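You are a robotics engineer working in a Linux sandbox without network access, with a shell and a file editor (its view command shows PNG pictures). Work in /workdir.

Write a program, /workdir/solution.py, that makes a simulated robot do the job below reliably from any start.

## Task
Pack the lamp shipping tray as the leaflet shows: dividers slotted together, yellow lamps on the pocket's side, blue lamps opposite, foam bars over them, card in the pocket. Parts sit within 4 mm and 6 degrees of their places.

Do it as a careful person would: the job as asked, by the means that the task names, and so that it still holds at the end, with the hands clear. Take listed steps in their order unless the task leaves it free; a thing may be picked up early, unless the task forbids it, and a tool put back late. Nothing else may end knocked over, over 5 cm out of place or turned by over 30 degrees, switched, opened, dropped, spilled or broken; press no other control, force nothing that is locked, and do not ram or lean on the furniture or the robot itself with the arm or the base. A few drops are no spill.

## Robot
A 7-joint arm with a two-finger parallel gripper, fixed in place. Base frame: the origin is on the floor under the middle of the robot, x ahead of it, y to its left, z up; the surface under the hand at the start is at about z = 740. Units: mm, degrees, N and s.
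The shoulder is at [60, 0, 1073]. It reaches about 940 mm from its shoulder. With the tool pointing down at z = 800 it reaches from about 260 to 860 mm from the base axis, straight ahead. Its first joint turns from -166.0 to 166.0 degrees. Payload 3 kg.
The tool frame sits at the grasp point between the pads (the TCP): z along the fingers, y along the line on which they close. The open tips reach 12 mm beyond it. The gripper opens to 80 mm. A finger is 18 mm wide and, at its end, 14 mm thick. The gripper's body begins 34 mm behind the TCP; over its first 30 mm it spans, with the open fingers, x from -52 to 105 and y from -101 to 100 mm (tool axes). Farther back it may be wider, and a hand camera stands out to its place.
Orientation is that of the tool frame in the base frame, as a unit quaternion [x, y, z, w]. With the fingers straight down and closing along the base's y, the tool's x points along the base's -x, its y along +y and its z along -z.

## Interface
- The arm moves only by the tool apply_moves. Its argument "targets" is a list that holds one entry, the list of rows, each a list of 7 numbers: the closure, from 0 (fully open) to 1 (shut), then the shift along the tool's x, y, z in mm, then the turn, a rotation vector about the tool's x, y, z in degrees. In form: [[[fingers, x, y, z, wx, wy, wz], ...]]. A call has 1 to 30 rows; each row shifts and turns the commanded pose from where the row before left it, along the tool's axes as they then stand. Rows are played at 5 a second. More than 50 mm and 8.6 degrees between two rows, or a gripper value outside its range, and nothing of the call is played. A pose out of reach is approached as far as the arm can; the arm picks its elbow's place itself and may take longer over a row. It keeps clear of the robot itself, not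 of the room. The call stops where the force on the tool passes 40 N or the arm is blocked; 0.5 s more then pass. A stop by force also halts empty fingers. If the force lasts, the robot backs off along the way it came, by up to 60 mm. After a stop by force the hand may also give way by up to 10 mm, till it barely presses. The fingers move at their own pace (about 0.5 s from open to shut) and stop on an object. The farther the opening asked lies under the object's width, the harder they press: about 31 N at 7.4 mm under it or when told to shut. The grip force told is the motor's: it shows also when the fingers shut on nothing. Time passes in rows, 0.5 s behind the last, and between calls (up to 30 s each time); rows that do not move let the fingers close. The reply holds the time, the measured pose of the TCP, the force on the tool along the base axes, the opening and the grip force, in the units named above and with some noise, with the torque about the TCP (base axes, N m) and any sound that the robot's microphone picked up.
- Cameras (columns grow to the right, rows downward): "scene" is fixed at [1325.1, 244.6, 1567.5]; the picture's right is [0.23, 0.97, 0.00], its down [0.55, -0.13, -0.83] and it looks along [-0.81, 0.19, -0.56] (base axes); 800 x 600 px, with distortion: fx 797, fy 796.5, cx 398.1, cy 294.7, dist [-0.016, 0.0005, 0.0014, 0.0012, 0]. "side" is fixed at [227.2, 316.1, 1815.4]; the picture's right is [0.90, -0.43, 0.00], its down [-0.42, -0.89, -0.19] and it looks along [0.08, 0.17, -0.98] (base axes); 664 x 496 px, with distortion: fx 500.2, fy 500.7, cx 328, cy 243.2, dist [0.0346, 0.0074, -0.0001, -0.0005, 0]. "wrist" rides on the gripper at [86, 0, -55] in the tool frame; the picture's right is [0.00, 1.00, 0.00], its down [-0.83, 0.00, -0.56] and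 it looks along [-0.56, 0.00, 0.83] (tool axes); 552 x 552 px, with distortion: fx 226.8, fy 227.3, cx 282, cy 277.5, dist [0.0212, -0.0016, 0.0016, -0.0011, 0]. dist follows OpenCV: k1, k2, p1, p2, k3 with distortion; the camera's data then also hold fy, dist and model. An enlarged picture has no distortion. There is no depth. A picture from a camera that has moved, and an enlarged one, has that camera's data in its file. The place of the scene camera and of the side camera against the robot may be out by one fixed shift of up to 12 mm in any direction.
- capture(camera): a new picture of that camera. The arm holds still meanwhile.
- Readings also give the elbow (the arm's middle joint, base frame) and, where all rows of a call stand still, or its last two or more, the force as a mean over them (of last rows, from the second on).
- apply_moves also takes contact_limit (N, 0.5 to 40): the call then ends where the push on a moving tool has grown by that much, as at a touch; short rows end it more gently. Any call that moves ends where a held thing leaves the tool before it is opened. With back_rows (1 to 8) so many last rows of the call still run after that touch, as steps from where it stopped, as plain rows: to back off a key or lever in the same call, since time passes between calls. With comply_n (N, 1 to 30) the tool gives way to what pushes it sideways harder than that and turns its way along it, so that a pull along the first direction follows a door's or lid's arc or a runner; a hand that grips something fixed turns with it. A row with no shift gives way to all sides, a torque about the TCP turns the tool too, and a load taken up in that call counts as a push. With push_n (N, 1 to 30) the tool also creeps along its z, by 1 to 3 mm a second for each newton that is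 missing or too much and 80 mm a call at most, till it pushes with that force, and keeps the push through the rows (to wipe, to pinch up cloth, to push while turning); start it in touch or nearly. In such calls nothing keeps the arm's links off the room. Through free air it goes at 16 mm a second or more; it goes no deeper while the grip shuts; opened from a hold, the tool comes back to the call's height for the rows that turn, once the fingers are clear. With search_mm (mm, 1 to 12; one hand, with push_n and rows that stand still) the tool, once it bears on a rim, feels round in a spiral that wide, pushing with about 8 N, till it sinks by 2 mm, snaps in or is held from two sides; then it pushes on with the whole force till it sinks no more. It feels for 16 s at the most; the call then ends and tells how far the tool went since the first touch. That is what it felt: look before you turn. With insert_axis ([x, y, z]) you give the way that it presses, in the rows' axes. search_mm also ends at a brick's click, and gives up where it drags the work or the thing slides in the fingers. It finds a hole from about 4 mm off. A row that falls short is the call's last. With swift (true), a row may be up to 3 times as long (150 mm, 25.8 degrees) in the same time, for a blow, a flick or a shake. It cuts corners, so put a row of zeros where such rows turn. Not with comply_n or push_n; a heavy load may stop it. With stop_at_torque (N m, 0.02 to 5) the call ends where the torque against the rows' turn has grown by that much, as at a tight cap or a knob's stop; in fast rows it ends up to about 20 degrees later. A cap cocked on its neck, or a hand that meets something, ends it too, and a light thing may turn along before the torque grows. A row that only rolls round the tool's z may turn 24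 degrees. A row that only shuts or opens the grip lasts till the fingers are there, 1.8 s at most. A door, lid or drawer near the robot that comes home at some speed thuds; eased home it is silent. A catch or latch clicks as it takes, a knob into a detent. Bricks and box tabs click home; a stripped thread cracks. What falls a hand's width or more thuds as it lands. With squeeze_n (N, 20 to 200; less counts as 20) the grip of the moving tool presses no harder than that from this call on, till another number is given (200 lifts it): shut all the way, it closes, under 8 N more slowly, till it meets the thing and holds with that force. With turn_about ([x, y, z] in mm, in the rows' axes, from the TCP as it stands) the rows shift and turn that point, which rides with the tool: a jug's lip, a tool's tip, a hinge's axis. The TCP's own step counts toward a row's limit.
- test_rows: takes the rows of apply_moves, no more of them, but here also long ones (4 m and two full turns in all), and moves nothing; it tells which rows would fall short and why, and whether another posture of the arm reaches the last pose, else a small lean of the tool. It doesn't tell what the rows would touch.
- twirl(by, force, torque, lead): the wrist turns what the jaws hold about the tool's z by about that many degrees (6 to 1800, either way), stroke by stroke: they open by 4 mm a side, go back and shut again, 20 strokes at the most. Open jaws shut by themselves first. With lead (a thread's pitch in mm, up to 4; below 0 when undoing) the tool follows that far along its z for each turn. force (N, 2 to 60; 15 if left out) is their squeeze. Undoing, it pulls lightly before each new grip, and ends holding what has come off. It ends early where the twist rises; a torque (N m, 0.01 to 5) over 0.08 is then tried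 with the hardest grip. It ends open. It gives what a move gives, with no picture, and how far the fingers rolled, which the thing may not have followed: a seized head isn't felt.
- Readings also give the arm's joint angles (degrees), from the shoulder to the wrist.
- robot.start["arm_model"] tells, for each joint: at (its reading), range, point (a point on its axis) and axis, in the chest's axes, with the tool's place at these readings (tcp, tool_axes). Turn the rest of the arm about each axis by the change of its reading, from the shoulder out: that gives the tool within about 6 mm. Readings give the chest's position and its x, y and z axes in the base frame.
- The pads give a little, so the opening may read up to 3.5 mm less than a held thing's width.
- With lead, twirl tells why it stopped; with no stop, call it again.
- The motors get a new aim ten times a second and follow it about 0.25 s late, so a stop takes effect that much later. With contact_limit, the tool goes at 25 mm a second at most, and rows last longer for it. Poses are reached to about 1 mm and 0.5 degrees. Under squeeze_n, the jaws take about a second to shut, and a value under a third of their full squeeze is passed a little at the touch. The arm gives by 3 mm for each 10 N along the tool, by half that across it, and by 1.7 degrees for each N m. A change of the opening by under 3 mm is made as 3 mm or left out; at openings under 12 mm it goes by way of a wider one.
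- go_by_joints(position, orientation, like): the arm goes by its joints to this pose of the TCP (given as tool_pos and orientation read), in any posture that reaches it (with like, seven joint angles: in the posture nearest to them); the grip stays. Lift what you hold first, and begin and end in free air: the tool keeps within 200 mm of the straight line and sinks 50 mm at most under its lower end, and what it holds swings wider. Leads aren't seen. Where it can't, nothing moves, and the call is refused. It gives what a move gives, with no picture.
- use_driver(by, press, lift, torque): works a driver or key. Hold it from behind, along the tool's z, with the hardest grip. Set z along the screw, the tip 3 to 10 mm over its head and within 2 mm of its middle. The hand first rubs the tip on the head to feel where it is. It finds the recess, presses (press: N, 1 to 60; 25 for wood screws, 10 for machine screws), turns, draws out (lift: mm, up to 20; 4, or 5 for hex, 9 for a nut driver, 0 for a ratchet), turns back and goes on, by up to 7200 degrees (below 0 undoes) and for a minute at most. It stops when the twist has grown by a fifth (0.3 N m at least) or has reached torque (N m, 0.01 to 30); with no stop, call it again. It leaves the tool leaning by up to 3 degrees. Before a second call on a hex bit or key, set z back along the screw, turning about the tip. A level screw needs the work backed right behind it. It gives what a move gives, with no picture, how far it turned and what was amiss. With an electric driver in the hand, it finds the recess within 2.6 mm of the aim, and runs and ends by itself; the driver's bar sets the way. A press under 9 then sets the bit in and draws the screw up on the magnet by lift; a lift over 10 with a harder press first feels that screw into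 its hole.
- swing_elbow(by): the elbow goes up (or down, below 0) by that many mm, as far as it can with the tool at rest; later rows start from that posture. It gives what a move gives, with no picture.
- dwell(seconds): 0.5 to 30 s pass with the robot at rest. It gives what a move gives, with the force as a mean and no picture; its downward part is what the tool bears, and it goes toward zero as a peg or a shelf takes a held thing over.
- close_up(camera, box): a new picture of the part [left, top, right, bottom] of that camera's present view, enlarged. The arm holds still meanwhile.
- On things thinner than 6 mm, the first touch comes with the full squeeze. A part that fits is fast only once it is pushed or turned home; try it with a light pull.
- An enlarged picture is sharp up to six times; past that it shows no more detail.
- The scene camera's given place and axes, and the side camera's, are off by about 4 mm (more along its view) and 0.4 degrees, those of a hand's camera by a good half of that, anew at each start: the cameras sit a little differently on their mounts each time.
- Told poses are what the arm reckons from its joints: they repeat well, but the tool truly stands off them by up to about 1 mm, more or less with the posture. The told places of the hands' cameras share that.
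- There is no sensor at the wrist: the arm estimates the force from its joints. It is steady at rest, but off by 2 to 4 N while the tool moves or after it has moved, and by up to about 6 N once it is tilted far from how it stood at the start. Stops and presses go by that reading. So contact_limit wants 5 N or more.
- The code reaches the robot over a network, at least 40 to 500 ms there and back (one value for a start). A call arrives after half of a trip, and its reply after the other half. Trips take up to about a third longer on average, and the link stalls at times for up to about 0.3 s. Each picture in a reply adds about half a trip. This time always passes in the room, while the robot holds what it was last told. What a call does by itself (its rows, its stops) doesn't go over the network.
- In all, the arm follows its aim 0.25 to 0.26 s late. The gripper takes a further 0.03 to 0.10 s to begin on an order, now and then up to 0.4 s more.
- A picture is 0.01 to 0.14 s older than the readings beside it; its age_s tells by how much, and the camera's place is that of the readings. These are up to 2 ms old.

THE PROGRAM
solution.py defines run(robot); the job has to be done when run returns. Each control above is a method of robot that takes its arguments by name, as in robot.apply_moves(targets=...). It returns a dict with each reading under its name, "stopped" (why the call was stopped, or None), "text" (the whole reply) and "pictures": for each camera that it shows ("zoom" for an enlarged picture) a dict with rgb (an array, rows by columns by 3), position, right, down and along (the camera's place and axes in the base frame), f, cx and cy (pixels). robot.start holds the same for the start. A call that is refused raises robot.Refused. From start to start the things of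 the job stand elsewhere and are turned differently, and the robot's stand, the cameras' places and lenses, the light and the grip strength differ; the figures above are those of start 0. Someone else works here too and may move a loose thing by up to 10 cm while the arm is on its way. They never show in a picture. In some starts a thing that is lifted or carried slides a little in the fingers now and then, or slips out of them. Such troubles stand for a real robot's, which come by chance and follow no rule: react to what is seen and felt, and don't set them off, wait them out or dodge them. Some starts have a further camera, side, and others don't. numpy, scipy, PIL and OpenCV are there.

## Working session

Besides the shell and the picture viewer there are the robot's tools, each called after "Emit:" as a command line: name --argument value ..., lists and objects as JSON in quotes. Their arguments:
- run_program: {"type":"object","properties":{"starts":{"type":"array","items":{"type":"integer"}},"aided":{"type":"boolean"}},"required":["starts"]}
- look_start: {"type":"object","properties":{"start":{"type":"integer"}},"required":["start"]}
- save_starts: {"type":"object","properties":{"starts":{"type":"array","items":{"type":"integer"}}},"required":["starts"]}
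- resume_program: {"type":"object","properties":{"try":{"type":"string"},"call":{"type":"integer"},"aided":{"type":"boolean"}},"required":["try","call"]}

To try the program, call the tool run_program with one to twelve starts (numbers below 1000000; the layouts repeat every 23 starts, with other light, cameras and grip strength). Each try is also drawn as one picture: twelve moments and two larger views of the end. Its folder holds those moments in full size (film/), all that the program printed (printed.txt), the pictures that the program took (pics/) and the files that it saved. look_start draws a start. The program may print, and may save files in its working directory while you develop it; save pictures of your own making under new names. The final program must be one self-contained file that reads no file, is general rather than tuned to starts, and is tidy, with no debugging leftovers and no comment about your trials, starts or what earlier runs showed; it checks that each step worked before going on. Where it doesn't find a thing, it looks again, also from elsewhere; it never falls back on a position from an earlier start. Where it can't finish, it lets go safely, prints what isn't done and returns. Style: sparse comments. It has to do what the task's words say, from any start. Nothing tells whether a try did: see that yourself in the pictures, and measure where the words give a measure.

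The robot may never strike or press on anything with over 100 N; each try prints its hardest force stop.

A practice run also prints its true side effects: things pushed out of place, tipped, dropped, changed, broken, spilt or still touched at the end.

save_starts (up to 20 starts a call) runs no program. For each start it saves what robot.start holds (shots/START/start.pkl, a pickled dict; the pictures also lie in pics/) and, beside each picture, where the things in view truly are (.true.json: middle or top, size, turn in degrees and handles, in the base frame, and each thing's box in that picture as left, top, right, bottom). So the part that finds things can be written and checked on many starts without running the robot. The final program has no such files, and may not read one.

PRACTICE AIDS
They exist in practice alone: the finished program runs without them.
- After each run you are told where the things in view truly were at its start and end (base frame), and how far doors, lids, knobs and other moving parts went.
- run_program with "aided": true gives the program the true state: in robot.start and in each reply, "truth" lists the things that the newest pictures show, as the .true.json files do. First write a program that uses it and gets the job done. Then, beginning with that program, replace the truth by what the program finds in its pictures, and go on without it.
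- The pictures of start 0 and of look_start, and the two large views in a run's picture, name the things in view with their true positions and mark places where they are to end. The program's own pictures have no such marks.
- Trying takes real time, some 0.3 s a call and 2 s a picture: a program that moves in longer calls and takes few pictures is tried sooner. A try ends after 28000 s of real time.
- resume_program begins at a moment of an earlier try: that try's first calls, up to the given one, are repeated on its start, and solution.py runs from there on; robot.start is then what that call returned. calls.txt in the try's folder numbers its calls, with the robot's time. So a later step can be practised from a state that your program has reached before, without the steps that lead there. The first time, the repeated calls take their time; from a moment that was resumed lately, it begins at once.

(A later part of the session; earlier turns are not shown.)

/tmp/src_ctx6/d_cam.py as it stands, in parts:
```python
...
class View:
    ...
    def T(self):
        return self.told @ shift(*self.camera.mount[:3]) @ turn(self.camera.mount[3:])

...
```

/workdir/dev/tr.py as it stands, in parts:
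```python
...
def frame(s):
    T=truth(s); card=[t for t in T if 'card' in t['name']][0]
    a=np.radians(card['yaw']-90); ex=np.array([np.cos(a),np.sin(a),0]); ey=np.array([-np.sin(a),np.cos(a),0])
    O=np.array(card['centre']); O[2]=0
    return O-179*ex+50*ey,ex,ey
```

```bash
cd /workdir; sed -n 1130,1506p solution.py
```

```text
def in_camera(view, poses, vectors, points=True):
    C = (inv(view.T) @ poses).astype(np.float32)
    turned = vectors.astype(np.float32) @ C[:, :3, :3].transpose(0, 2, 1)
    return turned + C[:, None, :3, 3] if points else turned


def colour_score(shape, views, poses):
    """About 1 where the shape's colours are seen as they should be."""
    P = shape.patches
    colour, weight = P[:, 6].astype(int), P[:, 7].astype(np.float32)
    total, most = 0, .25
    for view in views:
        q, normals = in_camera(view, poses, P[:, :3]), in_camera(view, poses, P[:, 3:6], False)
        v, u, seen = view.locate(view.pixels(q))
        counts = seen * ramp(-np.einsum('ijk,ijk->ij', normals, unit(q)), .02, .3)
        total = total + (counts * view.colours[v, u, colour]) @ weight
        most = most + counts @ np.maximum(weight, 0)
    return total / most


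def edge_score(lines, views, poses, slack):
    """The share of the lines, one set for each view, that have an edge within slack mm."""
    total, most = 0, 3.
    for L, view in zip(lines, views):
        if not len(L):
            continue
        q = in_camera(view, poses, L[:, :3])
        uv = view.pixels(q)
        along = view.pixels(q + in_camera(view, poses, L[:, 3:6], False)) - uv
        scale = view.f[0] / np.maximum(q[..., 2], 30)
        length = np.maximum(np.linalg.norm(along, axis=-1), 1e-6)
        dx, dy = along[..., 0] / length, along[..., 1] / length
        found = cv2.remap(view.edges(slack * np.median(scale)), uv, None, cv2.INTER_LINEAR)
        support = np.maximum(found[..., 0] * (dy * dy - dx * dx) - 2 * found[..., 1] * dx * dy, 0)
        counts = view.locate(uv)[2] * np.minimum(1, 1.5 * length / scale) * L[:, 12]
        total, most = total + (1.3 * np.tanh(support) * counts).sum(axis=1), most + counts.sum(axis=1)
    return total / most


def moves(steps):
    """Poses from rows of shift and rotation vector."""
    T = np.tile(np.eye(4), (len(steps), 1, 1))
    T[:, :3, :3], T[:, :3, 3] = Rotation.from_rotvec(steps[:, 3:], degrees=True).as_matrix(), steps[:, :3]
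    return T


def climb(score, start, spread, rounds):
    """Maximises a score of rows of numbers by drawing ever closer round the best ones."""
    free = np.flatnonzero(spread)
    best, mean, cover = start, start[free], np.diag(np.square(spread[free]))
    for _ in range(rounds):
        rows = np.tile(best, (40 + 25 * len(free), 1))
        rows[1:, free] = RANDOM.multivariate_normal(mean, cover, len(rows) - 1)
        elite = rows[np.argsort(-score(rows))[:6 + 2 * len(free)]]
        best, mean = elite[0], elite[:len(elite) // 2, free].mean(axis=0)
        cover = .8 * np.atleast_2d(np.cov(elite[:, free].T)) + .12 * cover
    return best


class Fit:
    def __init__(self, T, colour, edges):
        self.T, self.colour, self.edges = T, colour, edges
        self.score = edges + .5 * colour


def judge(kind, views, T, slack=.4):
    shape = SHAPES[kind]
    lines = [shape.lines_seen(put(inv(T), view.eye)) for view in views]
    return Fit(T, float(colour_score(shape, views, T[None])[0]),
               float(np.ravel(edge_score(lines, views, T[None], slack))[0]))


def fit(kind, views, T, spread, frame=None, slacks=(2.5, 1., .3), doubt=.002):
    """Fits a shape near T. Spread: how far it may shift along and turn about the frame's axes."""
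    shape, spread = SHAPES[kind], np.array(spread, float)
    frame = shift(*T[:3, 3]) if frame is None else frame
    row, rest = np.zeros(6), inv(frame) @ T
    for k, slack in enumerate(slacks):
        now = frame @ moves(row[None])[0] @ rest
        lines = [shape.lines_seen(put(inv(now), view.eye)) for view in views]

        def score(rows):
            poses = frame @ moves(rows) @ rest
            value = edge_score(lines, views, poses, slack) - doubt * np.sum((rows / (spread + 1e-9)) ** 2, axis=1)
            return value + .6 * colour_score(shape, views, poses) if k < len(slacks) - 1 else value

        row = climb(score, row, spread * (1 if k == 0 else min(1, 1.2 * slacks[k - 1] / spread[:3].max())),
                    3 + np.count_nonzero(spread))
    return judge(kind, views, frame @ moves(row[None])[0] @ rest)


def rim_hits(view, T, reach):
    """The tray's rim points that the view shows, their pixels, and the way across the edge per mm."""
    L = SHAPES['tray'].lines
    offsets = np.linspace(-reach, reach, 41)
    uv = view.project(put(T, L[:, None, :3] + offsets[:, None] * L[:, None, 9:12]))
    warmth = blur((view.rgb / view.camera.grey @ [1, 0, -1]).astype(np.float32), 1.)
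    fall = -np.gradient(cv2.remap(warmth, uv.astype(np.float32), None, cv2.INTER_CUBIC), axis=1)
    weights = np.maximum(fall - .6 * fall.max(axis=1, keepdims=True), 1e-9)
    hits = np.einsum('ij,ijk->ik', weights, uv) / weights.sum(axis=1)[:, None]
    across = unit(view.project(put(T, L[:, :3] + L[:, 3:6])) - uv[:, 20]) @ [[0, 1], [-1, 0]]
    across /= view.f[0] / np.linalg.norm(put(T, L[:, :3]) - view.eye, axis=1)[:, None]
    good = view.locate(uv)[2].all(axis=1) & (np.maximum(fall, 0).sum(axis=1) > .08)
    return L[good, :3], hits[good], across[good]


def calibrate(views, T):
    """Fits the tray's frame together with the hand camera's mount; also gives the misfit in mm."""
    camera = views[0].camera
    row = np.r_[np.zeros(3), camera.mount]

    def tray(row):
        return T @ shift(*row[:2]) @ turn(Z, row[2])

    def misfit(row):
        camera.mount = row[3:]
        return np.concatenate([np.sum((view.project(put(tray(row), points)) - hits) * across, axis=1)
                               for view, (points, hits, across) in zip(views, found)])

    for reach in (8, 5, 3.5, 3):
        found = [rim_hits(view, tray(row), reach) for view in views]
        row = least_squares(lambda row: np.r_[misfit(row), row[3:] * np.repeat([.5, 4], 3)],
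                            row, loss='cauchy', f_scale=.15 * reach).x
    return tray(row), float(np.median(abs(misfit(row))))


# ---------------------------------------------------------------- finding things

def grid_poses(frame, points, turns):
    """Every one of the turns at every one of the points, both given in the frame."""
    poses = np.tile(turns, (len(points), 1, 1))
    poses[:, :3, 3] += np.repeat(points, len(turns), axis=0)
    return frame @ poses


def yaws(step, full=180):
    return np.array([turn(Z, a) for a in np.arange(0, full, step)])


def coloured(views, colour, frame, points, share=.55):
    """The points that have the colour in most of the views that show them."""
    seen, hits = 0, 0
    for view in views:
        v, u, inside = view.locate(view.project(put(frame, points)))
        seen, hits = seen + inside, hits + inside * view.colours[v, u, COLOURS.index(colour)]
    return points[(hits > share * seen) & (seen >= min(2, len(views)))]


def ranking(score, poses):
    scores = [score(poses[k:k + 1000]) for k in range(0, len(poses), 1000)]
    return np.argsort(-np.concatenate([[], *scores]))


def best_guesses(kind, views, poses, count, spacing=12., slack=2.5):
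    """The poses that look most like the thing, no two of them much alike."""
    shape = SHAPES[kind]

    def score(part):
        outline = edge_score([shape.sketch] * len(views), views, part, slack)
        return outline + .6 * colour_score(shape, views, part)

    poses = poses[ranking(score, poses)]
    kept = []
    while len(poses) and len(kept) < count:
        kept.append(poses[0])
        x, _, z = np.einsum('nij,ij->jn', poses[:, :3, :3], poses[0][:3, :3])
        alike = z > .95 if kind in LAMPS else np.minimum(abs(x), abs(z)) > .95
        poses = poses[~alike | (np.linalg.norm(poses[:, :3, 3] - poses[0][:3, 3], axis=1) > spacing)]
    return kept


def on_bench(s, degrees):
    return (s, s, 0, 0, 0, degrees)


def find_fixture(kind, views, frame, points, turns, step, count=4):
    fits = [fit(kind, views, T, on_bench(step, 3), slacks=(6, 3, 1.5))
            for T in best_guesses(kind, views, grid_poses(frame, points, turns), count, 3 * step, .6 * step)]
    return max(fits, key=lambda f: f.score, default=None)


def find_tray(view, top):
    """The tray in one far picture, with its -y side towards the robot."""
    points = lattice(np.arange(-600, 1000, 10), np.arange(-950, 950, 10), [top])
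    points = points[abs(np.linalg.norm(points[:, :2] - SHOULDER[:2], axis=1) - 600) < 280]
    view.camera.learn_grey([view], points)
    wood = coloured([view], 'wood', np.eye(4), points + RIM * Z)
    points = points[cKDTree(wood[:, :2]).query(points[:, :2])[0] < 80] if len(wood) else points[:0]
    found = find_fixture('tray', [view], np.eye(4), points, yaws(9), 10, 8)
    if found and found.T[:3, 1] @ (found.T[:3, 3] - SHOULDER) < 0:
        found.T = found.T @ turn(Z, 180)
    return found


BENCH_AREA = ((-660, 600), (-290, 280))


def area_points(step, heights=(0,)):
    return lattice(*[np.arange(*limits, step) for limits in BENCH_AREA], heights)


def frames_along(x, rolls):
    """Turns whose x lies along the direction, rolled about it by each angle from z up."""
    y = unit(np.cross(Z, x) + 1e-6 * Y)
    return np.array([pose(R=np.transpose([x, y, np.cross(x, y)])) @ turn(X, a) for a in rolls])


def resting_guesses(kind, views, bench):
    """Poses in which the part stands or lies level where its colour is seen."""
    colour, (_, thick, height) = SHAPES[kind].colour, SIZE[kind]

    def spread(z, step, turns, at=0, share=.45):
        return grid_poses(bench.T, coloured(views, colour, bench.T, area_points(step, [z + at]), share) - at * Z, turns)

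    if kind in LAMPS:
        holes = grid_poses(bench.rack, np.insert(RACK_HOLES, 2, 8 + height / 2, axis=1), np.eye(4)[None])
        cells = [place for row in LAMPS for place in bench.places(row)]
        return np.concatenate([holes, cells, spread(height / 2, 5, np.eye(4)[None], -18, .2)])
    if kind == 'foam bar':
        on_lamps = [place @ shift(x) for place in bench.places(kind) for x in GROOVES]
        return np.concatenate([on_lamps, spread(height / 2, 6, yaws(4), 6)])
    slots = grid_poses(bench.stand, lattice(STAND_SLOTS, span(-15, 15, 5), [6 + height / 2]), turn(Z, 90)[None])
    slots = np.concatenate([slots, bench.places(kind)])
    if colour == 'grey':
        return slots
    flat = yaws(3, 360) @ turn(X, 90) @ shift(z=-16 * (kind == 'card'))
    return np.concatenate([slots, spread(height / 2, 5, yaws(3)), spread(thick + 1, 6, flat)])


def tumbled_lamps(kind, views, frame):
    seeds = coloured(views, SHAPES[kind].colour, frame, area_points(7, np.arange(10, 130, 9)), .4)
    axes = [turn(Z, a) @ turn(Y, tilt) @ shift(z=8) for tilt in (1, 22, 45, 68, 90, 112, 135, 160)
            for a in np.arange(0, 360, 22 / np.sin(np.radians(tilt)))]
    return grid_poses(frame, seeds, np.array(axes))


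def straight_edges(views, frame, levels):
    """Straight edges that two views agree on, or that lie at one of the levels, as pairs of end points."""
    segments = [(view, view.segments()) for view in views]
    found = [view.eye + rays * (frame[2, 3] + z - view.eye[2]) / np.minimum(rays[..., 2:], -1e-3)
             for view, rays in segments for z in levels]
    for (a, A), (b, B) in itertools.permutations(segments, 2):
        normals, along = unit(np.cross(B[:, 0], B[:, 1])), B[:, 1] - B[:, 0]
        slope = np.einsum('iek,jk->ije', A, normals)
        ends = a.eye + A[:, None] * ((normals @ (b.eye - a.eye))[:, None] / (slope + 1e-9))[..., None]
        place = np.einsum('ijek,jk->ije', unit(ends - b.eye) - B[:, :1], along / np.sum(along ** 2, axis=1)[:, None])
        shared = np.minimum(place.max(axis=2), 1) - np.maximum(place.min(axis=2), 0)
        found.append(ends[(shared > .6 * np.ptp(place, axis=2)) & (abs(slope).min(axis=2) > .06)])
    ends = np.concatenate(found)
    q, length = put(inv(frame), ends), np.linalg.norm(ends[:, 1] - ends[:, 0], axis=1)
    low, high = np.transpose([*BENCH_AREA, (-4, 150)])
    ends = ends[((q > low) & (q < high)).all(axis=(1, 2)) & (length > 32) & (length < 235)]
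    poses = np.tile(np.eye(4), (len(ends), 1, 1))
    poses[:, :3, 3], poses[:, :3, 0] = ends[:, 0], (ends[:, 1] - ends[:, 0]) / 50
    ruler = np.array(line((0, 0, 0), (50, 0, 0), step=5))
    kept = np.zeros((0, 2, 3))
    for pair in ends[ranking(lambda part: edge_score([ruler] * len(views), views, part, 1.), poses)[:3000]]:
        if len(kept) < 300 and all(abs(kept - p).max(axis=(1, 2)).min(initial=99) > 6 for p in (pair, pair[::-1])):
            kept = np.concatenate([kept, [pair]])
    return kept


def tumbled_boards(kind, edges):
    """Poses in which one of the part's long edges lies on one of these."""
    length, thick, height = SIZE[kind]
    poses = [np.zeros((0, 4, 4))]
    for a, b in edges:
        for long, wide, rest in ((length, height, np.eye(4)), (height, length, turn(Y, 90)))[:1 + (kind == 'card')]:
            spare = long - np.linalg.norm(b - a)
            if -8 < spare < .7 * long:
                middles = (a + b) / 2 + span(-spare / 2, spare / 2, 8)[:, None] * unit(b - a)
                offset = shift(0, thick / 2 if kind == 'foam bar' else 0, -wide / 2) @ rest
                poses.append(grid_poses(np.eye(4), middles, frames_along(unit(b - a), range(0, 360, 10)) @ offset))
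    return np.concatenate(poses)


def levelled(kind, T, bench):
    """The pose near T in which the part rests level on whatever is under it, or None."""
    if kind in LAMPS:
        T = shift(*T[:3, 3]) @ turn(Z, heading(T[:3, 2])) @ turn(Y, angle(T[:3, 2], Z))
    k = np.argmax(abs(T[2, :3]))
    up = T[:3, k] * np.sign(T[2, k])
    holders = [(bench.tray, np.add(TRAY_OUTER, 6), PLACES[kind][0][2] - SIZE[kind][2] / 2),
               (bench.rack, RACK_HALF, 8 if k == 2 and kind in LAMPS else 34), (bench.stand, STAND_HALF, 6)]
    floor = next((z for F, half, z in holders if all(abs(put(inv(F), T[:3, 3])[:2]) < half)), 0)
    sink = T[2, 3] - SIZE[kind][k] / 2 - bench.top - floor
    if angle(up, Z) > 6 or abs(sink) > (9 if kind in LAMPS else 6.5):
        return None
    return raised(swung(T, up, Z), -sink)


def best_views(kind, views, T, count=4):
    """The views that show a part near T from closest by and least hidden."""
    def worth(view):
        shown = view.locate(view.project(put(T, corners(SIZE[kind]))))[2].mean()
        if kind in LAMPS:
            shown *= np.clip(colour_score(SHAPES[kind], [view], T[None])[0], .05, .5)
        return -shown / np.linalg.norm(view.eye - T[:3, 3])
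    return sorted(views, key=worth)[:count]


def refine(kind, views, T, bench, doubt=3.):
    """Fits a part near T: as resting level, unless some other pose is clearly better."""
    def level_fit(T):
        T = levelled(kind, T, bench)
        return None if T is None else fit(kind, views, T, on_bench(doubt, 2 * (kind not in LAMPS or T[2, 2] < .5)))

    best = level_fit(T)
    if not best or best.edges < .42 or (kind in PLATES and best.T[2, 2] < .5):
        free = fit(kind, views, best.T if best else T, (doubt, doubt, doubt) + (7 if kind in LAMPS else 4,) * 3)
        best = best or level_fit(free.T)
        free.score -= .1 if kind in LAMPS or abs(free.T[2, 1]) < .8 else .04
        if not best or free.score > best.score:
            best = free
    if kind not in LAMPS and best.T[2, 2] < .95:
        flipped = judge(kind, views, best.T @ turn(X, 180))
        likelier = flipped.edges + .5 * flipped.colour > best.edges + .5 * best.colour
        if flipped.T[2, 2] > 0 if kind == 'foam bar' else likelier:
            best.T = flipped.T
    return best


def claimed(kind, T, bench, but=None):
    """Whether known parts of the same shape take up this pose or account for its outline."""
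    half = np.add(SIZE[kind], 4) / 2
    alike = [t for t in bench.things if t is not but and SIZE[t.kind] == SIZE[kind]]
    if kind in PLATES and alike:
        gaps = cKDTree(np.vstack([t.points() for t in alike])).query(put(T, SHAPES[kind].sketch[:, :3]))[0]
        if np.mean(gaps < 7) > .6:
            return True
    return any((abs(put(inv(T) @ t.T, .6 * SKINS[kind])) < half).all(axis=1).mean() > .25 for t in alike)


def candidates(kind, views, bench, guesses):
    """The guesses that hold up in a fit, best first, each with the views that it was fitted in."""
    fits, solids = [], cKDTree(np.vstack(bench.solids()))

    def borne(T):
        points = put(T, SKINS[kind])
        height, level = points[:, 2].min() - bench.top, abs(T[2, :3]).max() > .97
        propped = solids.query(points)[0].min() < 15
        return height > (-13 if kind in LAMPS else -7) and ((height < 12 and level) or propped)

    for T in guesses:
        near = best_views(kind, views, T)
        f = refine(kind, near, T, bench)
        if f.edges > .3 and f.colour > .2 and borne(f.T):
            fits.append((f, near))
    return sorted(fits, key=lambda pair: -pair[0].score)


def find_front(views, frame):
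    """The y of the bench's front edge."""
    edge = np.array(line((-400, 0, 0), (400, 0, 0), step=10))
    ys = np.arange(-420, -180, .5)
    return ys[np.argmax(edge_score([edge] * len(views), views, np.array([frame @ shift(y=y) for y in ys]), .5))]


def map_clutter(views, bench):
    """Points that unknown things may take up: those through which no view sees the bare bench."""
    heights = np.arange(0, 121, 8)
    points = area_points(6, heights)
    bare, other, solids = 0, 0, bench.solids() + bench.sheets
    for view in views:
        light = blur(view.logs(.07)[..., 1], 1.)
        plain = ((view.colours[..., COLOURS.index('grey')] > .5) & (light > -.6) & (light < .3)
                 & (blur(np.linalg.norm(view.thin_edges, axis=2), 1.5) < .06))
        known = grown(np.any([view.outline(solid) for solid in solids], axis=0), 7)
        v, u, seen = view.locate(view.project(put(bench.T, points)))
        bare, other = bare + (seen & (plain & ~known)[v, u]), other + (seen & ~(plain | known)[v, u])
    taken = ((bare == 0) & (other > 1) & (points[:, 1] > bench.front + 6))
    taken = np.cumprod(taken.reshape(len(np.arange(*BENCH_AREA[0], 6)), -1, len(heights)), axis=2) > 0
    taken[..., 1:] = binary_opening(taken[..., 1:], np.ones((3, 3, 1)))
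    points = put(bench.T, points[taken.ravel()] * [1, 1, .6] + 4 * Z)
    return points[cKDTree(np.vstack(solids)[:, :2]).query(points[:, :2])[0] > 9]
```

```bash
cd /workdir; python3 -c "import solution" && rm -rf __pycache__; python3 -m pyflakes solution.py 2>/dev/null | head; md5sum solution.py; cp solution.py bak/final_ctx11.py
```

```text
697259f409e0aebfacf8399fa8a15166  solution.py
```

Emit:
run_program --starts '[200,201,202,203]' --aided false

```text
start 200: the program ran to its end; ended at 720 s after 392 calls; force stops 0; side effects: none; picture: runs/053_start200/film.png
truly, at the start (base frame, mm): long divider middle [637.0, 169.0, 771.0], turned 45.0 degrees; short divider middle [567.0, 239.0, 771.0], turned 45.0 degrees; short divider middle [590.0, 216.0, 771.0], turned 45.0 degrees; short divider middle [614.0, 192.0, 771.0], turned 45.0 degrees; green batch card middle [544.0, 262.0, 783.0], turned 45.0 degrees; yellow stick lamp middle [60.0, 490.0, 797.0], turned 55.0 degrees; yellow stick lamp middle [120.0, 592.0, 797.0], turned 142.0 degrees; yellow stick lamp middle [542.0, 536.0, 797.0], turned -20.0 degrees; yellow stick lamp middle [399.0, 706.0, 797.0], turned 30.0 degrees; pink foam bar middle [302.0, 287.0, 749.0], turned -39.0 degrees; blue stick lamp middle [110.0, 421.0, 797.0], turned 103.0 degrees; blue stick lamp middle [185.0, 384.0, 797.0], turned -21.0 degrees; blue stick lamp middle [339.0, 755.0, 797.0], turned -64.0 degrees; blue stick lamp middle [199.0, 672.0, 797.0], turned 142.0 degrees; pink foam bar middle [360.0, 332.0, 749.0], turned -45.0 degrees; lamp shipping tray middle [450.0, 422.0, 775.0], turned -45.0 degrees
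truly, at the end (base frame, mm): long divider middle [453.0, 424.0, 799.0], turned 135.0 degrees; short divider middle [415.0, 463.0, 799.0], turned 45.0 degrees; short divider middle [453.0, 424.0, 799.0], turned 45.0 degrees; short divider middle [491.0, 386.0, 799.0], turned 45.0 degrees; green batch card middle [359.0, 408.0, 802.0], turned 135.0 degrees; yellow stick lamp middle [487.0, 343.0, 803.0], turned 26.0 degrees; yellow stick lamp middle [449.0, 383.0, 803.0], turned 141.0 degrees; yellow stick lamp middle [373.0, 458.0, 803.0], turned -20.0 degrees; yellow stick lamp middle [411.0, 420.0, 803.0], turned 14.0 degrees; pink foam bar middle [477.0, 447.0, 833.0], turned -45.0 degrees; blue stick lamp middle [495.0, 429.0, 803.0], turned 118.0 degrees; blue stick lamp middle [534.0, 391.0, 803.0], turned -96.0 degrees; blue stick lamp middle [457.0, 466.0, 803.0], turned 71.0 degrees; blue stick lamp middle [419.0, 505.0, 803.0], turned 142.0 degrees; pink foam bar middle [430.0, 401.0, 833.0], turned -45.0 degrees; lamp shipping tray middle [450.0, 422.0, 775.0], turned -45.0 degrees
The tray is packed.

start 201: the program ran to its end; ended at 680 s after 388 calls; force stops 0; side effects: none; picture: runs/053_start201/film.png
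truly, at the start (base frame, mm): long divider middle [726.0, -317.0, 765.0], turned 12.0 degrees; short divider middle [670.0, -182.0, 771.0], turned 0.0 degrees; short divider middle [670.0, -215.0, 771.0], turned 0.0 degrees; short divider middle [670.0, -248.0, 771.0], turned 0.0 degrees; green batch card middle [670.0, -149.0, 783.0], turned 0.0 degrees; yellow stick lamp middle [480.0, 247.0, 797.0], turned -99.0 degrees; yellow stick lamp middle [507.0, 333.0, 797.0], turned -65.0 degrees; yellow stick lamp middle [874.0, 273.0, 797.0], turned 45.0 degrees; yellow stick lamp middle [864.0, 103.0, 797.0], turned 177.0 degrees; pink foam bar middle [508.0, 22.0, 749.0], turned -93.0 degrees; blue stick lamp middle [571.0, 400.0, 797.0], turned 149.0 degrees; blue stick lamp middle [646.0, 375.0, 797.0], turned 23.0 degrees; blue stick lamp middle [701.0, 298.0, 805.0], turned -90.0 degrees; blue stick lamp middle [832.0, 193.0, 797.0], turned -18.0 degrees; pink foam bar middle [587.0, 6.0, 749.0], turned -93.0 degrees; remote middle [535.0, -377.0, 748.0], turned -93.0 degrees
truly, at the end (base frame, mm): long divider middle [720.0, 30.0, 799.0], turned 90.0 degrees; short divider middle [720.0, -24.0, 799.0], turned -1.0 degrees; short divider middle [720.0, 30.0, 799.0], turned 0.0 degrees; short divider middle [720.0, 84.0, 799.0], turned 0.0 degrees; green batch card middle [643.0, 85.0, 802.0], turned 90.0 degrees; yellow stick lamp middle [688.0, 57.0, 803.0], turned -99.0 degrees; yellow stick lamp middle [688.0, 110.0, 803.0], turned -65.0 degrees; yellow stick lamp middle [688.0, 3.0, 803.0], turned 75.0 degrees; yellow stick lamp middle [687.0, -51.0, 803.0], turned 178.0 degrees; pink foam bar middle [754.0, 29.0, 833.0], turned -91.0 degrees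; blue stick lamp middle [754.0, 110.0, 803.0], turned 149.0 degrees; blue stick lamp middle [753.0, -51.0, 803.0], turned -21.0 degrees; blue stick lamp middle [753.0, 2.0, 803.0], turned -90.0 degrees; blue stick lamp middle [754.0, 57.0, 803.0], turned -123.0 degrees; pink foam bar middle [688.0, 29.0, 833.0], turned -90.0 degrees; lamp shipping tray middle [717.0, 30.0, 775.0], turned -90.0 degrees
The tray is packed.

start 202: the program ran to its end; ended at 966 s after 593 calls; force stops 0; side effects: none; picture: runs/053_start202/film.png
truly, at the start (base frame, mm): long divider middle [648.0, 212.0, 765.0], turned 32.0 degrees; short divider middle [602.0, 345.0, 771.0], turned 45.0 degrees; short divider middle [626.0, 322.0, 771.0], turned 45.0 degrees; short divider middle [649.0, 298.0, 771.0], turned 45.0 degrees; green batch card middle [579.0, 368.0, 783.0], turned 45.0 degrees; yellow stick lamp middle [102.0, 681.0, 797.0], turned -133.0 degrees; yellow stick lamp middle [288.0, 616.0, 805.0], turned -45.0 degrees; yellow stick lamp middle [332.0, 660.0, 805.0], turned -45.0 degrees; yellow stick lamp middle [352.0, 839.0, 797.0], turned 150.0 degrees; pink foam bar middle [332.0, 391.0, 749.0], turned 142.0 degrees; blue stick lamp middle [235.0, 772.0, 797.0], turned -8.0 degrees; blue stick lamp middle [169.0, 742.0, 797.0], turned -122.0 degrees; blue stick lamp middle [440.0, 738.0, 797.0], turned -84.0 degrees; blue stick lamp middle [169.0, 535.0, 797.0], turned 43.0 degrees; pink foam bar middle [390.0, 442.0, 749.0], turned -46.0 degrees; yellow lead middle [108.0, 766.0, 743.0]
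truly, at the end (base frame, mm): long divider middle [489.0, 530.0, 799.0], turned 135.0 degrees; short divider middle [526.0, 491.0, 799.0], turned 45.0 degrees; short divider middle [489.0, 531.0, 799.0], turned 45.0 degrees; short divider middle [451.0, 568.0, 799.0], turned 45.0 degrees; green batch card middle [394.0, 512.0, 802.0], turned 135.0 degrees; yellow stick lamp middle [446.0, 526.0, 803.0], turned -97.0 degrees; yellow stick lamp middle [408.0, 564.0, 803.0], turned -45.0 degrees; yellow stick lamp middle [484.0, 488.0, 803.0], turned -45.0 degrees; yellow stick lamp middle [522.0, 448.0, 803.0], turned -165.0 degrees; pink foam bar middle [512.0, 553.0, 833.0], turned 135.0 degrees; blue stick lamp middle [569.0, 495.0, 803.0], turned 36.0 degrees; blue stick lamp middle [454.0, 611.0, 803.0], turned -122.0 degrees; blue stick lamp middle [531.0, 534.0, 803.0], turned 21.0 degrees; blue stick lamp middle [493.0, 572.0, 803.0], turned 106.0 degrees; pink foam bar middle [464.0, 507.0, 833.0], turned 135.0 degrees; lamp shipping tray middle [486.0, 527.0, 775.0], turned -45.0 degrees
Looking again: stopped in row 6: the held thing left the tool; the commanded pose is now the measured one
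Looking again: stopped in row 5: the held thing left the tool; the commanded pose is now the measured one
Looking again: no free way
The tray is packed.

start 203: the program ran to its end; ended at 630 s after 392 calls; force stops 0; side effects: none; picture: runs/053_start203/film.png
truly, at the start (base frame, mm): long divider middle [741.0, 231.0, 765.0], turned 53.0 degrees; short divider middle [638.0, 310.0, 771.0], turned 45.0 degrees; short divider middle [661.0, 286.0, 771.0], turned 45.0 degrees; short divider middle [684.0, 263.0, 771.0], turned 45.0 degrees; green batch card middle [614.0, 333.0, 783.0], turned 45.0 degrees; yellow stick lamp middle [211.0, 511.0, 797.0], turned -115.0 degrees; yellow stick lamp middle [286.0, 754.0, 797.0], turned -111.0 degrees; yellow stick lamp middle [276.0, 458.0, 797.0], turned 125.0 degrees; yellow stick lamp middle [412.0, 824.0, 797.0], turned 173.0 degrees; pink foam bar middle [368.0, 331.0, 749.0], turned -48.0 degrees; blue stick lamp middle [233.0, 583.0, 805.0], turned -45.0 degrees; blue stick lamp middle [533.0, 667.0, 797.0], turned -11.0 degrees; blue stick lamp middle [110.0, 613.0, 797.0], turned 79.0 degrees; blue stick lamp middle [453.0, 719.0, 797.0], turned -77.0 degrees; pink foam bar middle [431.0, 402.0, 749.0], turned -45.0 degrees; lamp shipping tray middle [521.0, 492.0, 775.0], turned -45.0 degrees
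truly, at the end (base frame, mm): long divider middle [524.0, 494.0, 799.0], turned 135.0 degrees; short divider middle [487.0, 533.0, 799.0], turned 45.0 degrees; short divider middle [524.0, 494.0, 799.0], turned 45.0 degrees; short divider middle [563.0, 456.0, 799.0], turned 45.0 degrees; green batch card middle [428.0, 477.0, 802.0], turned 135.0 degrees; yellow stick lamp middle [444.0, 529.0, 803.0], turned -115.0 degrees; yellow stick lamp middle [521.0, 452.0, 803.0], turned -111.0 degrees; yellow stick lamp middle [482.0, 491.0, 803.0], turned 125.0 degrees; yellow stick lamp middle [558.0, 414.0, 803.0], turned -158.0 degrees; pink foam bar middle [548.0, 517.0, 833.0], turned -45.0 degrees; blue stick lamp middle [567.0, 499.0, 803.0], turned -45.0 degrees; blue stick lamp middle [529.0, 537.0, 803.0], turned 64.0 degrees; blue stick lamp middle [491.0, 574.0, 803.0], turned 79.0 degrees; blue stick lamp middle [606.0, 460.0, 803.0], turned -32.0 degrees; pink foam bar middle [501.0, 470.0, 833.0], turned -45.0 degrees; lamp shipping tray middle [522.0, 492.0, 775.0], turned -45.0 degrees
The tray is packed.
```

```bash
cd /workdir; cat > dev/meas.py <<'E'
"""stdin: lines 'START | name x y z turn; ...' in short form. Prints worst offsets from the places in the tray's frame."""
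import sys, numpy as np
P={'L':[(0,0,799)],'S':[(x,0,799) for x in(-54,0,54)],'B':[(x,33,803) for x in(-81,-27,27,81)],
   'Y':[(x,-33,803) for x in(-81,-27,27,81)],'F':[(0,33,833),(0,-33,833)],'C':[(-55,-78.4,802)]}
for ln in sys.stdin:
    if '|' not in ln: continue
    s,r=ln.split('|'); it=[x.split() for x in r.split(';') if x.strip()]
    t=[i for i in it if i[0]=='T'][0]; a=np.radians(float(t[4])); R=np.array([[np.cos(a),-np.sin(a)],[np.sin(a),np.cos(a)]])
    o=np.array(t[1:3],float)+R@[0,3.6]; out={}; used=set()
    for k,x,y,z,*tn in it:
        if k=='T': continue
        p=np.r_[R.T@(np.array([x,y],float)-o),float(z)]; d=np.linalg.norm(np.array(P[k])-p,axis=1); used.add((k,d.argmin()))
        e=abs((float(tn[0])-float(t[4])-(90 if k=='S' else 0)+90)%180-90) if tn else 0
        out[k]=(max(out.get(k,(0,0))[0],d.min()),max(out.get(k,(0,0))[1],e))
    print(s,len(used),'places', ' '.join(f'{k}:{d:.1f}mm/{e:.0f}deg' for k,(d,e) in out.items()))
E
python3 dev/meas.py <<'E'
200 | L 453 424 799 135; S 415 463 799 45; S 453 424 799 45; S 491 386 799 45; C 359 408 802 135; Y 487 343 803; Y 449 383 803; Y 373 458 803; Y 411 420 803; F 477 447 833 -45; B 495 429 803; B 534 391 803; B 457 466 803; B 419 505 803; F 430 401 833 -45; T 450 422 775 -45
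201 | L 720 30 799 90; S 720 -24 799 -1; S 720 30 799 0; S 720 84 799 0; C 643 85 802 90; Y 688 57 803; Y 688 110 803; Y 688 3 803; Y 687 -51 803; F 754 29 833 -91; B 754 110 803; B 753 -51 803; B 753 2 803; B 754 57 803; F 688 29 833 -90; T 717 30 775 -90
202 | L 489 530 799 135; S 526 491 799 45; S 489 531 799 45; S 451 568 799 45; C 394 512 802 135; Y 446 526 803; Y 408 564 803; Y 484 488 803; Y 522 448 803; F 512 553 833 135; B 569 495 803; B 454 611 803; B 531 534 803; B 493 572 803; F 464 507 833 135; T 486 527 775 -45
203 | L 524 494 799 135; S 487 533 799 45; S 524 494 799 45; S 563 456 799 45; C 428 477 802 135; Y 444 529 803; Y 521 452 803; Y 482 491 803; Y 558 414 803; F 548 517 833 -45; B 567 499 803; B 529 537 803; B 491 574 803; B 606 460 803; F 501 470 833 -45; T 522 492 775 -45
E
```

```text
200  15 places L:0.7mm/0deg S:0.7mm/0deg C:0.8mm/0deg Y:1.2mm/0deg F:1.4mm/0deg B:1.0mm/0deg
201  15 places L:0.6mm/0deg S:0.6mm/1deg C:0.8mm/0deg Y:1.1mm/0deg F:1.1mm/1deg B:1.2mm/0deg
202  15 places L:0.6mm/0deg S:1.5mm/0deg C:1.0mm/0deg Y:1.1mm/0deg F:1.4mm/0deg B:1.0mm/0deg
203  15 places L:0.8mm/0deg S:0.8mm/0deg C:2.4mm/0deg Y:0.7mm/0deg F:1.2mm/0deg B:1.2mm/0deg
```

View /workdir/runs/053_start202/film.png

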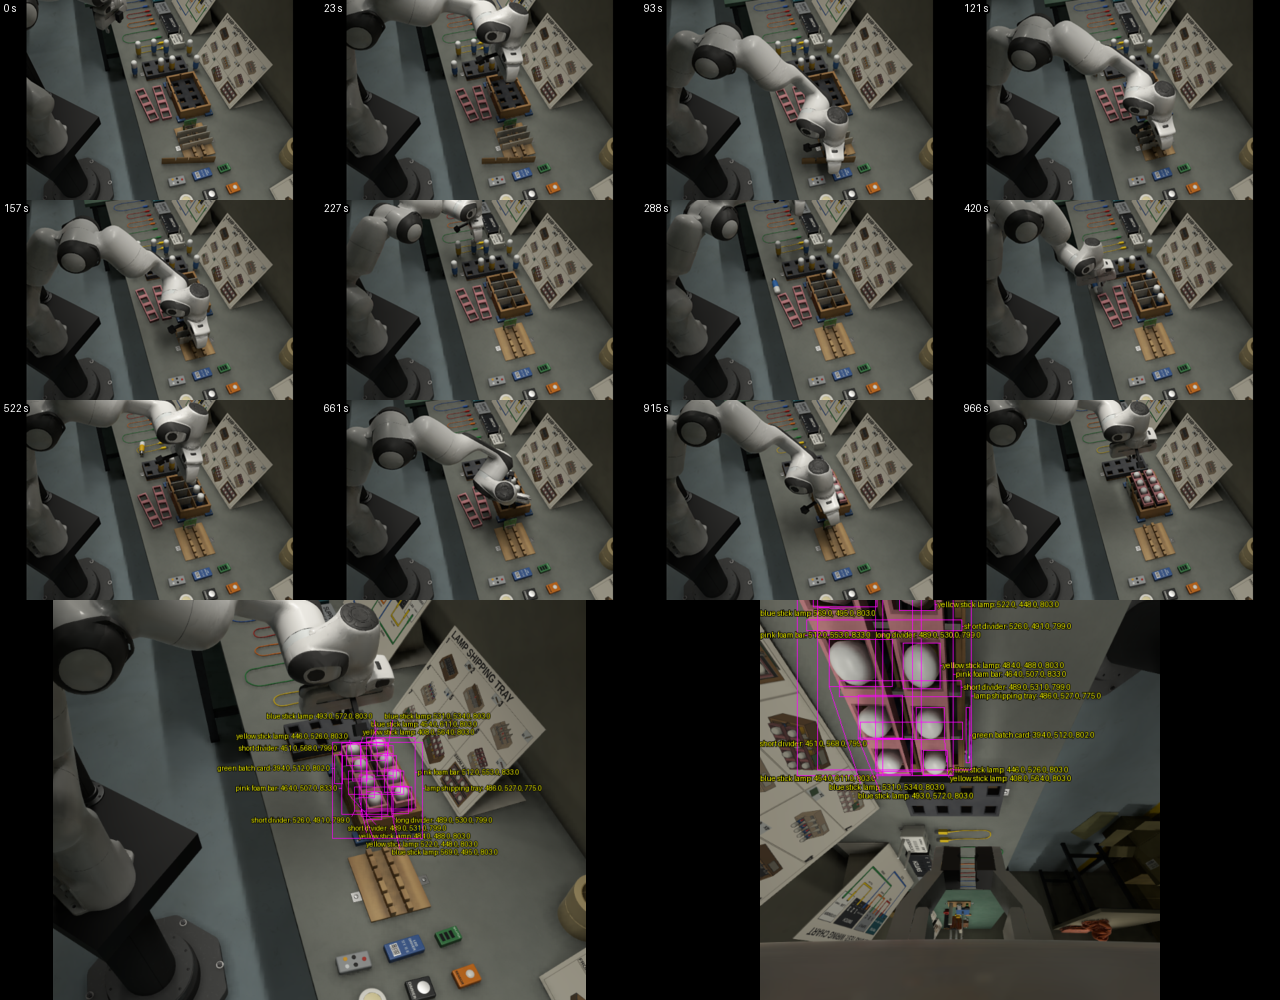

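Emit:
run_program --starts '[204,205,206,207]' --aided false

```text
start 204: the program ran to its end; ended at 718 s after 418 calls; force stops 0; side effects: none; picture: runs/054_start204/film.png
truly, at the start (base frame, mm): long divider middle [739.0, 281.0, 765.0], turned 41.0 degrees; short divider middle [602.0, 345.0, 771.0], turned 45.0 degrees; short divider middle [626.0, 322.0, 771.0], turned 45.0 degrees; short divider middle [649.0, 298.0, 771.0], turned 45.0 degrees; green batch card middle [579.0, 368.0, 783.0], turned 45.0 degrees; yellow stick lamp middle [244.0, 572.0, 805.0], turned -45.0 degrees; yellow stick lamp middle [213.0, 725.0, 797.0], turned 94.0 degrees; yellow stick lamp middle [103.0, 626.0, 797.0], turned 79.0 degrees; yellow stick lamp middle [429.0, 798.0, 797.0], turned -27.0 degrees; pink foam bar middle [383.0, 334.0, 749.0], turned -34.0 degrees; blue stick lamp middle [353.0, 837.0, 797.0], turned -17.0 degrees; blue stick lamp middle [136.0, 711.0, 797.0], turned 29.0 degrees; blue stick lamp middle [270.0, 802.0, 797.0], turned -24.0 degrees; blue stick lamp middle [150.0, 545.0, 797.0], turned -106.0 degrees; pink foam bar middle [395.0, 438.0, 749.0], turned -45.0 degrees; lamp shipping tray middle [485.0, 528.0, 775.0], turned -45.0 degrees
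truly, at the end (base frame, mm): long divider middle [487.0, 531.0, 799.0], turned 135.0 degrees; short divider middle [525.0, 492.0, 799.0], turned 45.0 degrees; short divider middle [487.0, 530.0, 799.0], turned 45.0 degrees; short divider middle [449.0, 569.0, 799.0], turned 45.0 degrees; green batch card middle [392.0, 513.0, 802.0], turned 135.0 degrees; yellow stick lamp middle [407.0, 565.0, 803.0], turned -45.0 degrees; yellow stick lamp middle [484.0, 488.0, 803.0], turned 94.0 degrees; yellow stick lamp middle [445.0, 526.0, 803.0], turned 79.0 degrees; yellow stick lamp middle [522.0, 449.0, 803.0], turned 3.0 degrees; pink foam bar middle [511.0, 554.0, 833.0], turned -45.0 degrees; blue stick lamp middle [492.0, 573.0, 803.0], turned 57.0 degrees; blue stick lamp middle [455.0, 611.0, 803.0], turned 29.0 degrees; blue stick lamp middle [568.0, 496.0, 803.0], turned -24.0 degrees; blue stick lamp middle [530.0, 535.0, 803.0], turned -106.0 degrees; pink foam bar middle [464.0, 508.0, 833.0], turned 135.0 degrees; lamp shipping tray middle [485.0, 528.0, 775.0], turned -45.0 degrees
The tray is packed.

start 205: the program ran to its end; ended at 721 s after 412 calls; force stops 0; side effects: none; picture: runs/054_start205/film.png
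truly, at the start (base frame, mm): long divider middle [779.0, 169.0, 771.0], turned 45.0 degrees; short divider middle [709.0, 239.0, 771.0], turned 45.0 degrees; short divider middle [732.0, 216.0, 771.0], turned 45.0 degrees; short divider middle [755.0, 192.0, 771.0], turned 45.0 degrees; green batch card middle [685.0, 262.0, 783.0], turned 45.0 degrees; yellow stick lamp middle [472.0, 520.0, 797.0], turned -135.0 degrees; yellow stick lamp middle [387.0, 712.0, 797.0], turned -141.0 degrees; yellow stick lamp middle [365.0, 375.0, 797.0], turned 8.0 degrees; yellow stick lamp middle [329.0, 672.0, 797.0], turned -129.0 degrees; pink foam bar middle [521.0, 171.0, 749.0], turned 125.0 degrees; blue stick lamp middle [547.0, 753.0, 797.0], turned 158.0 degrees; blue stick lamp middle [221.0, 577.0, 797.0], turned 82.0 degrees; blue stick lamp middle [244.0, 455.0, 797.0], turned -167.0 degrees; blue stick lamp middle [276.0, 611.0, 797.0], turned 134.0 degrees; pink foam bar middle [501.0, 332.0, 749.0], turned -45.0 degrees
truly, at the end (base frame, mm): long divider middle [595.0, 424.0, 799.0], turned 135.0 degrees; short divider middle [556.0, 461.0, 799.0], turned 45.0 degrees; short divider middle [634.0, 386.0, 799.0], turned 45.0 degrees; short divider middle [595.0, 424.0, 799.0], turned 45.0 degrees; green batch card middle [500.0, 409.0, 802.0], turned 135.0 degrees; yellow stick lamp middle [514.0, 458.0, 803.0], turned -135.0 degrees; yellow stick lamp middle [590.0, 382.0, 803.0], turned -142.0 degrees; yellow stick lamp middle [629.0, 344.0, 803.0], turned 8.0 degrees; yellow stick lamp middle [553.0, 420.0, 803.0], turned -129.0 degrees; pink foam bar middle [617.0, 447.0, 833.0], turned 135.0 degrees; blue stick lamp middle [599.0, 467.0, 803.0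], turned -128.0 degrees; blue stick lamp middle [561.0, 504.0, 803.0], turned 81.0 degrees; blue stick lamp middle [675.0, 390.0, 803.0], turned -122.0 degrees; blue stick lamp middle [637.0, 428.0, 803.0], turned 133.0 degrees; pink foam bar middle [571.0, 401.0, 833.0], turned -45.0 degrees; lamp shipping tray middle [592.0, 421.0, 775.0], turned -45.0 degrees
The tray is packed.

start 206: the program ran to its end; ended at 772 s after 447 calls; force stops 0; side effects: none; picture: runs/054_start206/film.png
truly, at the start (base frame, mm): long divider middle [779.0, 98.0, 771.0], turned 45.0 degrees; short divider middle [709.0, 168.0, 771.0], turned 45.0 degrees; short divider middle [732.0, 145.0, 771.0], turned 45.0 degrees; short divider middle [755.0, 122.0, 771.0], turned 45.0 degrees; green batch card middle [685.0, 192.0, 783.0], turned 45.0 degrees; yellow stick lamp middle [330.0, 337.0, 797.0], turned -28.0 degrees; yellow stick lamp middle [575.0, 550.0, 797.0], turned -126.0 degrees; yellow stick lamp middle [438.0, 483.0, 805.0], turned -45.0 degrees; yellow stick lamp middle [189.0, 450.0, 797.0], turned 174.0 degrees; pink foam bar middle [442.0, 196.0, 749.0], turned -49.0 degrees; blue stick lamp middle [292.0, 561.0, 797.0], turned -21.0 degrees; blue stick lamp middle [347.0, 486.0, 805.0], turned -45.0 degrees; blue stick lamp middle [399.0, 633.0, 797.0], turned -13.0 degrees; blue stick lamp middle [340.0, 603.0, 797.0], turned 25.0 degrees; pink foam bar middle [470.0, 289.0, 749.0], turned -42.0 degrees; yellow lead middle [215.0, 589.0, 743.0]
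truly, at the end (base frame, mm): long divider middle [593.0, 354.0, 799.0], turned 135.0 degrees; short divider middle [631.0, 315.0, 799.0], turned 45.0 degrees; short divider middle [593.0, 353.0, 799.0], turned 45.0 degrees; short divider middle [556.0, 392.0, 799.0], turned 45.0 degrees; green batch card middle [498.0, 336.0, 802.0], turned 135.0 degrees; yellow stick lamp middle [589.0, 312.0, 803.0], turned 92.0 degrees; yellow stick lamp middle [551.0, 349.0, 803.0], turned -126.0 degrees; yellow stick lamp middle [513.0, 388.0, 803.0], turned -44.0 degrees; yellow stick lamp middle [627.0, 274.0, 803.0], turned 113.0 degrees; pink foam bar middle [617.0, 377.0, 833.0], turned -45.0 degrees; blue stick lamp middle [598.0, 397.0, 803.0], turned -21.0 degrees; blue stick lamp middle [560.0, 434.0, 803.0], turned -45.0 degrees; blue stick lamp middle [674.0, 320.0, 803.0], turned -58.0 degrees; blue stick lamp middle [636.0, 359.0, 803.0], turned 25.0 degrees; pink foam bar middle [570.0, 330.0, 833.0], turned -45.0 degrees; lamp shipping tray middle [591.0, 351.0, 775.0], turned -45.0 degrees
Looking again: stopped in row 8: the held thing left the tool; the commanded pose is now the measured one
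The tray is packed.

start 207: the program ran to its end; ended at 672 s after 393 calls; force stops 0; side effects: none; picture: runs/054_start207/film.png
truly, at the start (base frame, mm): long divider middle [669.0, 552.0, 765.0], turned 88.0 degrees; short divider middle [532.0, 570.0, 771.0], turned 90.0 degrees; short divider middle [565.0, 570.0, 771.0], turned 90.0 degrees; short divider middle [598.0, 570.0, 771.0], turned 90.0 degrees; green batch card middle [499.0, 570.0, 783.0], turned 90.0 degrees; yellow stick lamp middle [148.0, 733.0, 797.0], turned -103.0 degrees; yellow stick lamp middle [-9.0, 763.0, 797.0], turned -6.0 degrees; yellow stick lamp middle [129.0, 386.0, 797.0], turned 116.0 degrees; yellow stick lamp middle [81.0, 758.0, 797.0], turned 162.0 degrees; pink foam bar middle [291.0, 392.0, 749.0], turned 175.0 degrees; blue stick lamp middle [-35.0, 566.0, 797.0], turned 39.0 degrees; blue stick lamp middle [-19.0, 675.0, 797.0], turned 0.0 degrees; blue stick lamp middle [52.0, 601.0, 805.0], turned 0.0 degrees; blue stick lamp middle [-34.0, 439.0, 797.0], turned -53.0 degrees; pink foam bar middle [341.0, 483.0, 749.0], turned -1.0 degrees; remote middle [727.0, 435.0, 748.0], turned -3.0 degrees
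truly, at the end (base frame, mm): long divider middle [320.0, 620.0, 799.0], turned 180.0 degrees; short divider middle [320.0, 620.0, 799.0], turned 90.0 degrees; short divider middle [266.0, 621.0, 799.0], turned 90.0 degrees; short divider middle [375.0, 621.0, 799.0], turned 90.0 degrees; green batch card middle [265.0, 542.0, 802.0], turned 180.0 degrees; yellow stick lamp middle [240.0, 588.0, 803.0], turned -102.0 degrees; yellow stick lamp middle [294.0, 587.0, 803.0], turned -6.0 degrees; yellow stick lamp middle [401.0, 587.0, 803.0], turned 70.0 degrees; yellow stick lamp middle [348.0, 587.0, 803.0], turned 162.0 degrees; pink foam bar middle [321.0, 653.0, 833.0], turned -180.0 degrees; blue stick lamp middle [347.0, 653.0, 803.0], turned 39.0 degrees; blue stick lamp middle [402.0, 653.0, 803.0], turned 44.0 degrees; blue stick lamp middle [240.0, 654.0, 803.0], turned 0.0 degrees; blue stick lamp middle [293.0, 654.0, 803.0], turned -38.0 degrees; pink foam bar middle [320.0, 588.0, 833.0], turned 0.0 degrees; lamp shipping tray middle [320.0, 616.0, 775.0], turned 0.0 degrees
The tray is packed.
```

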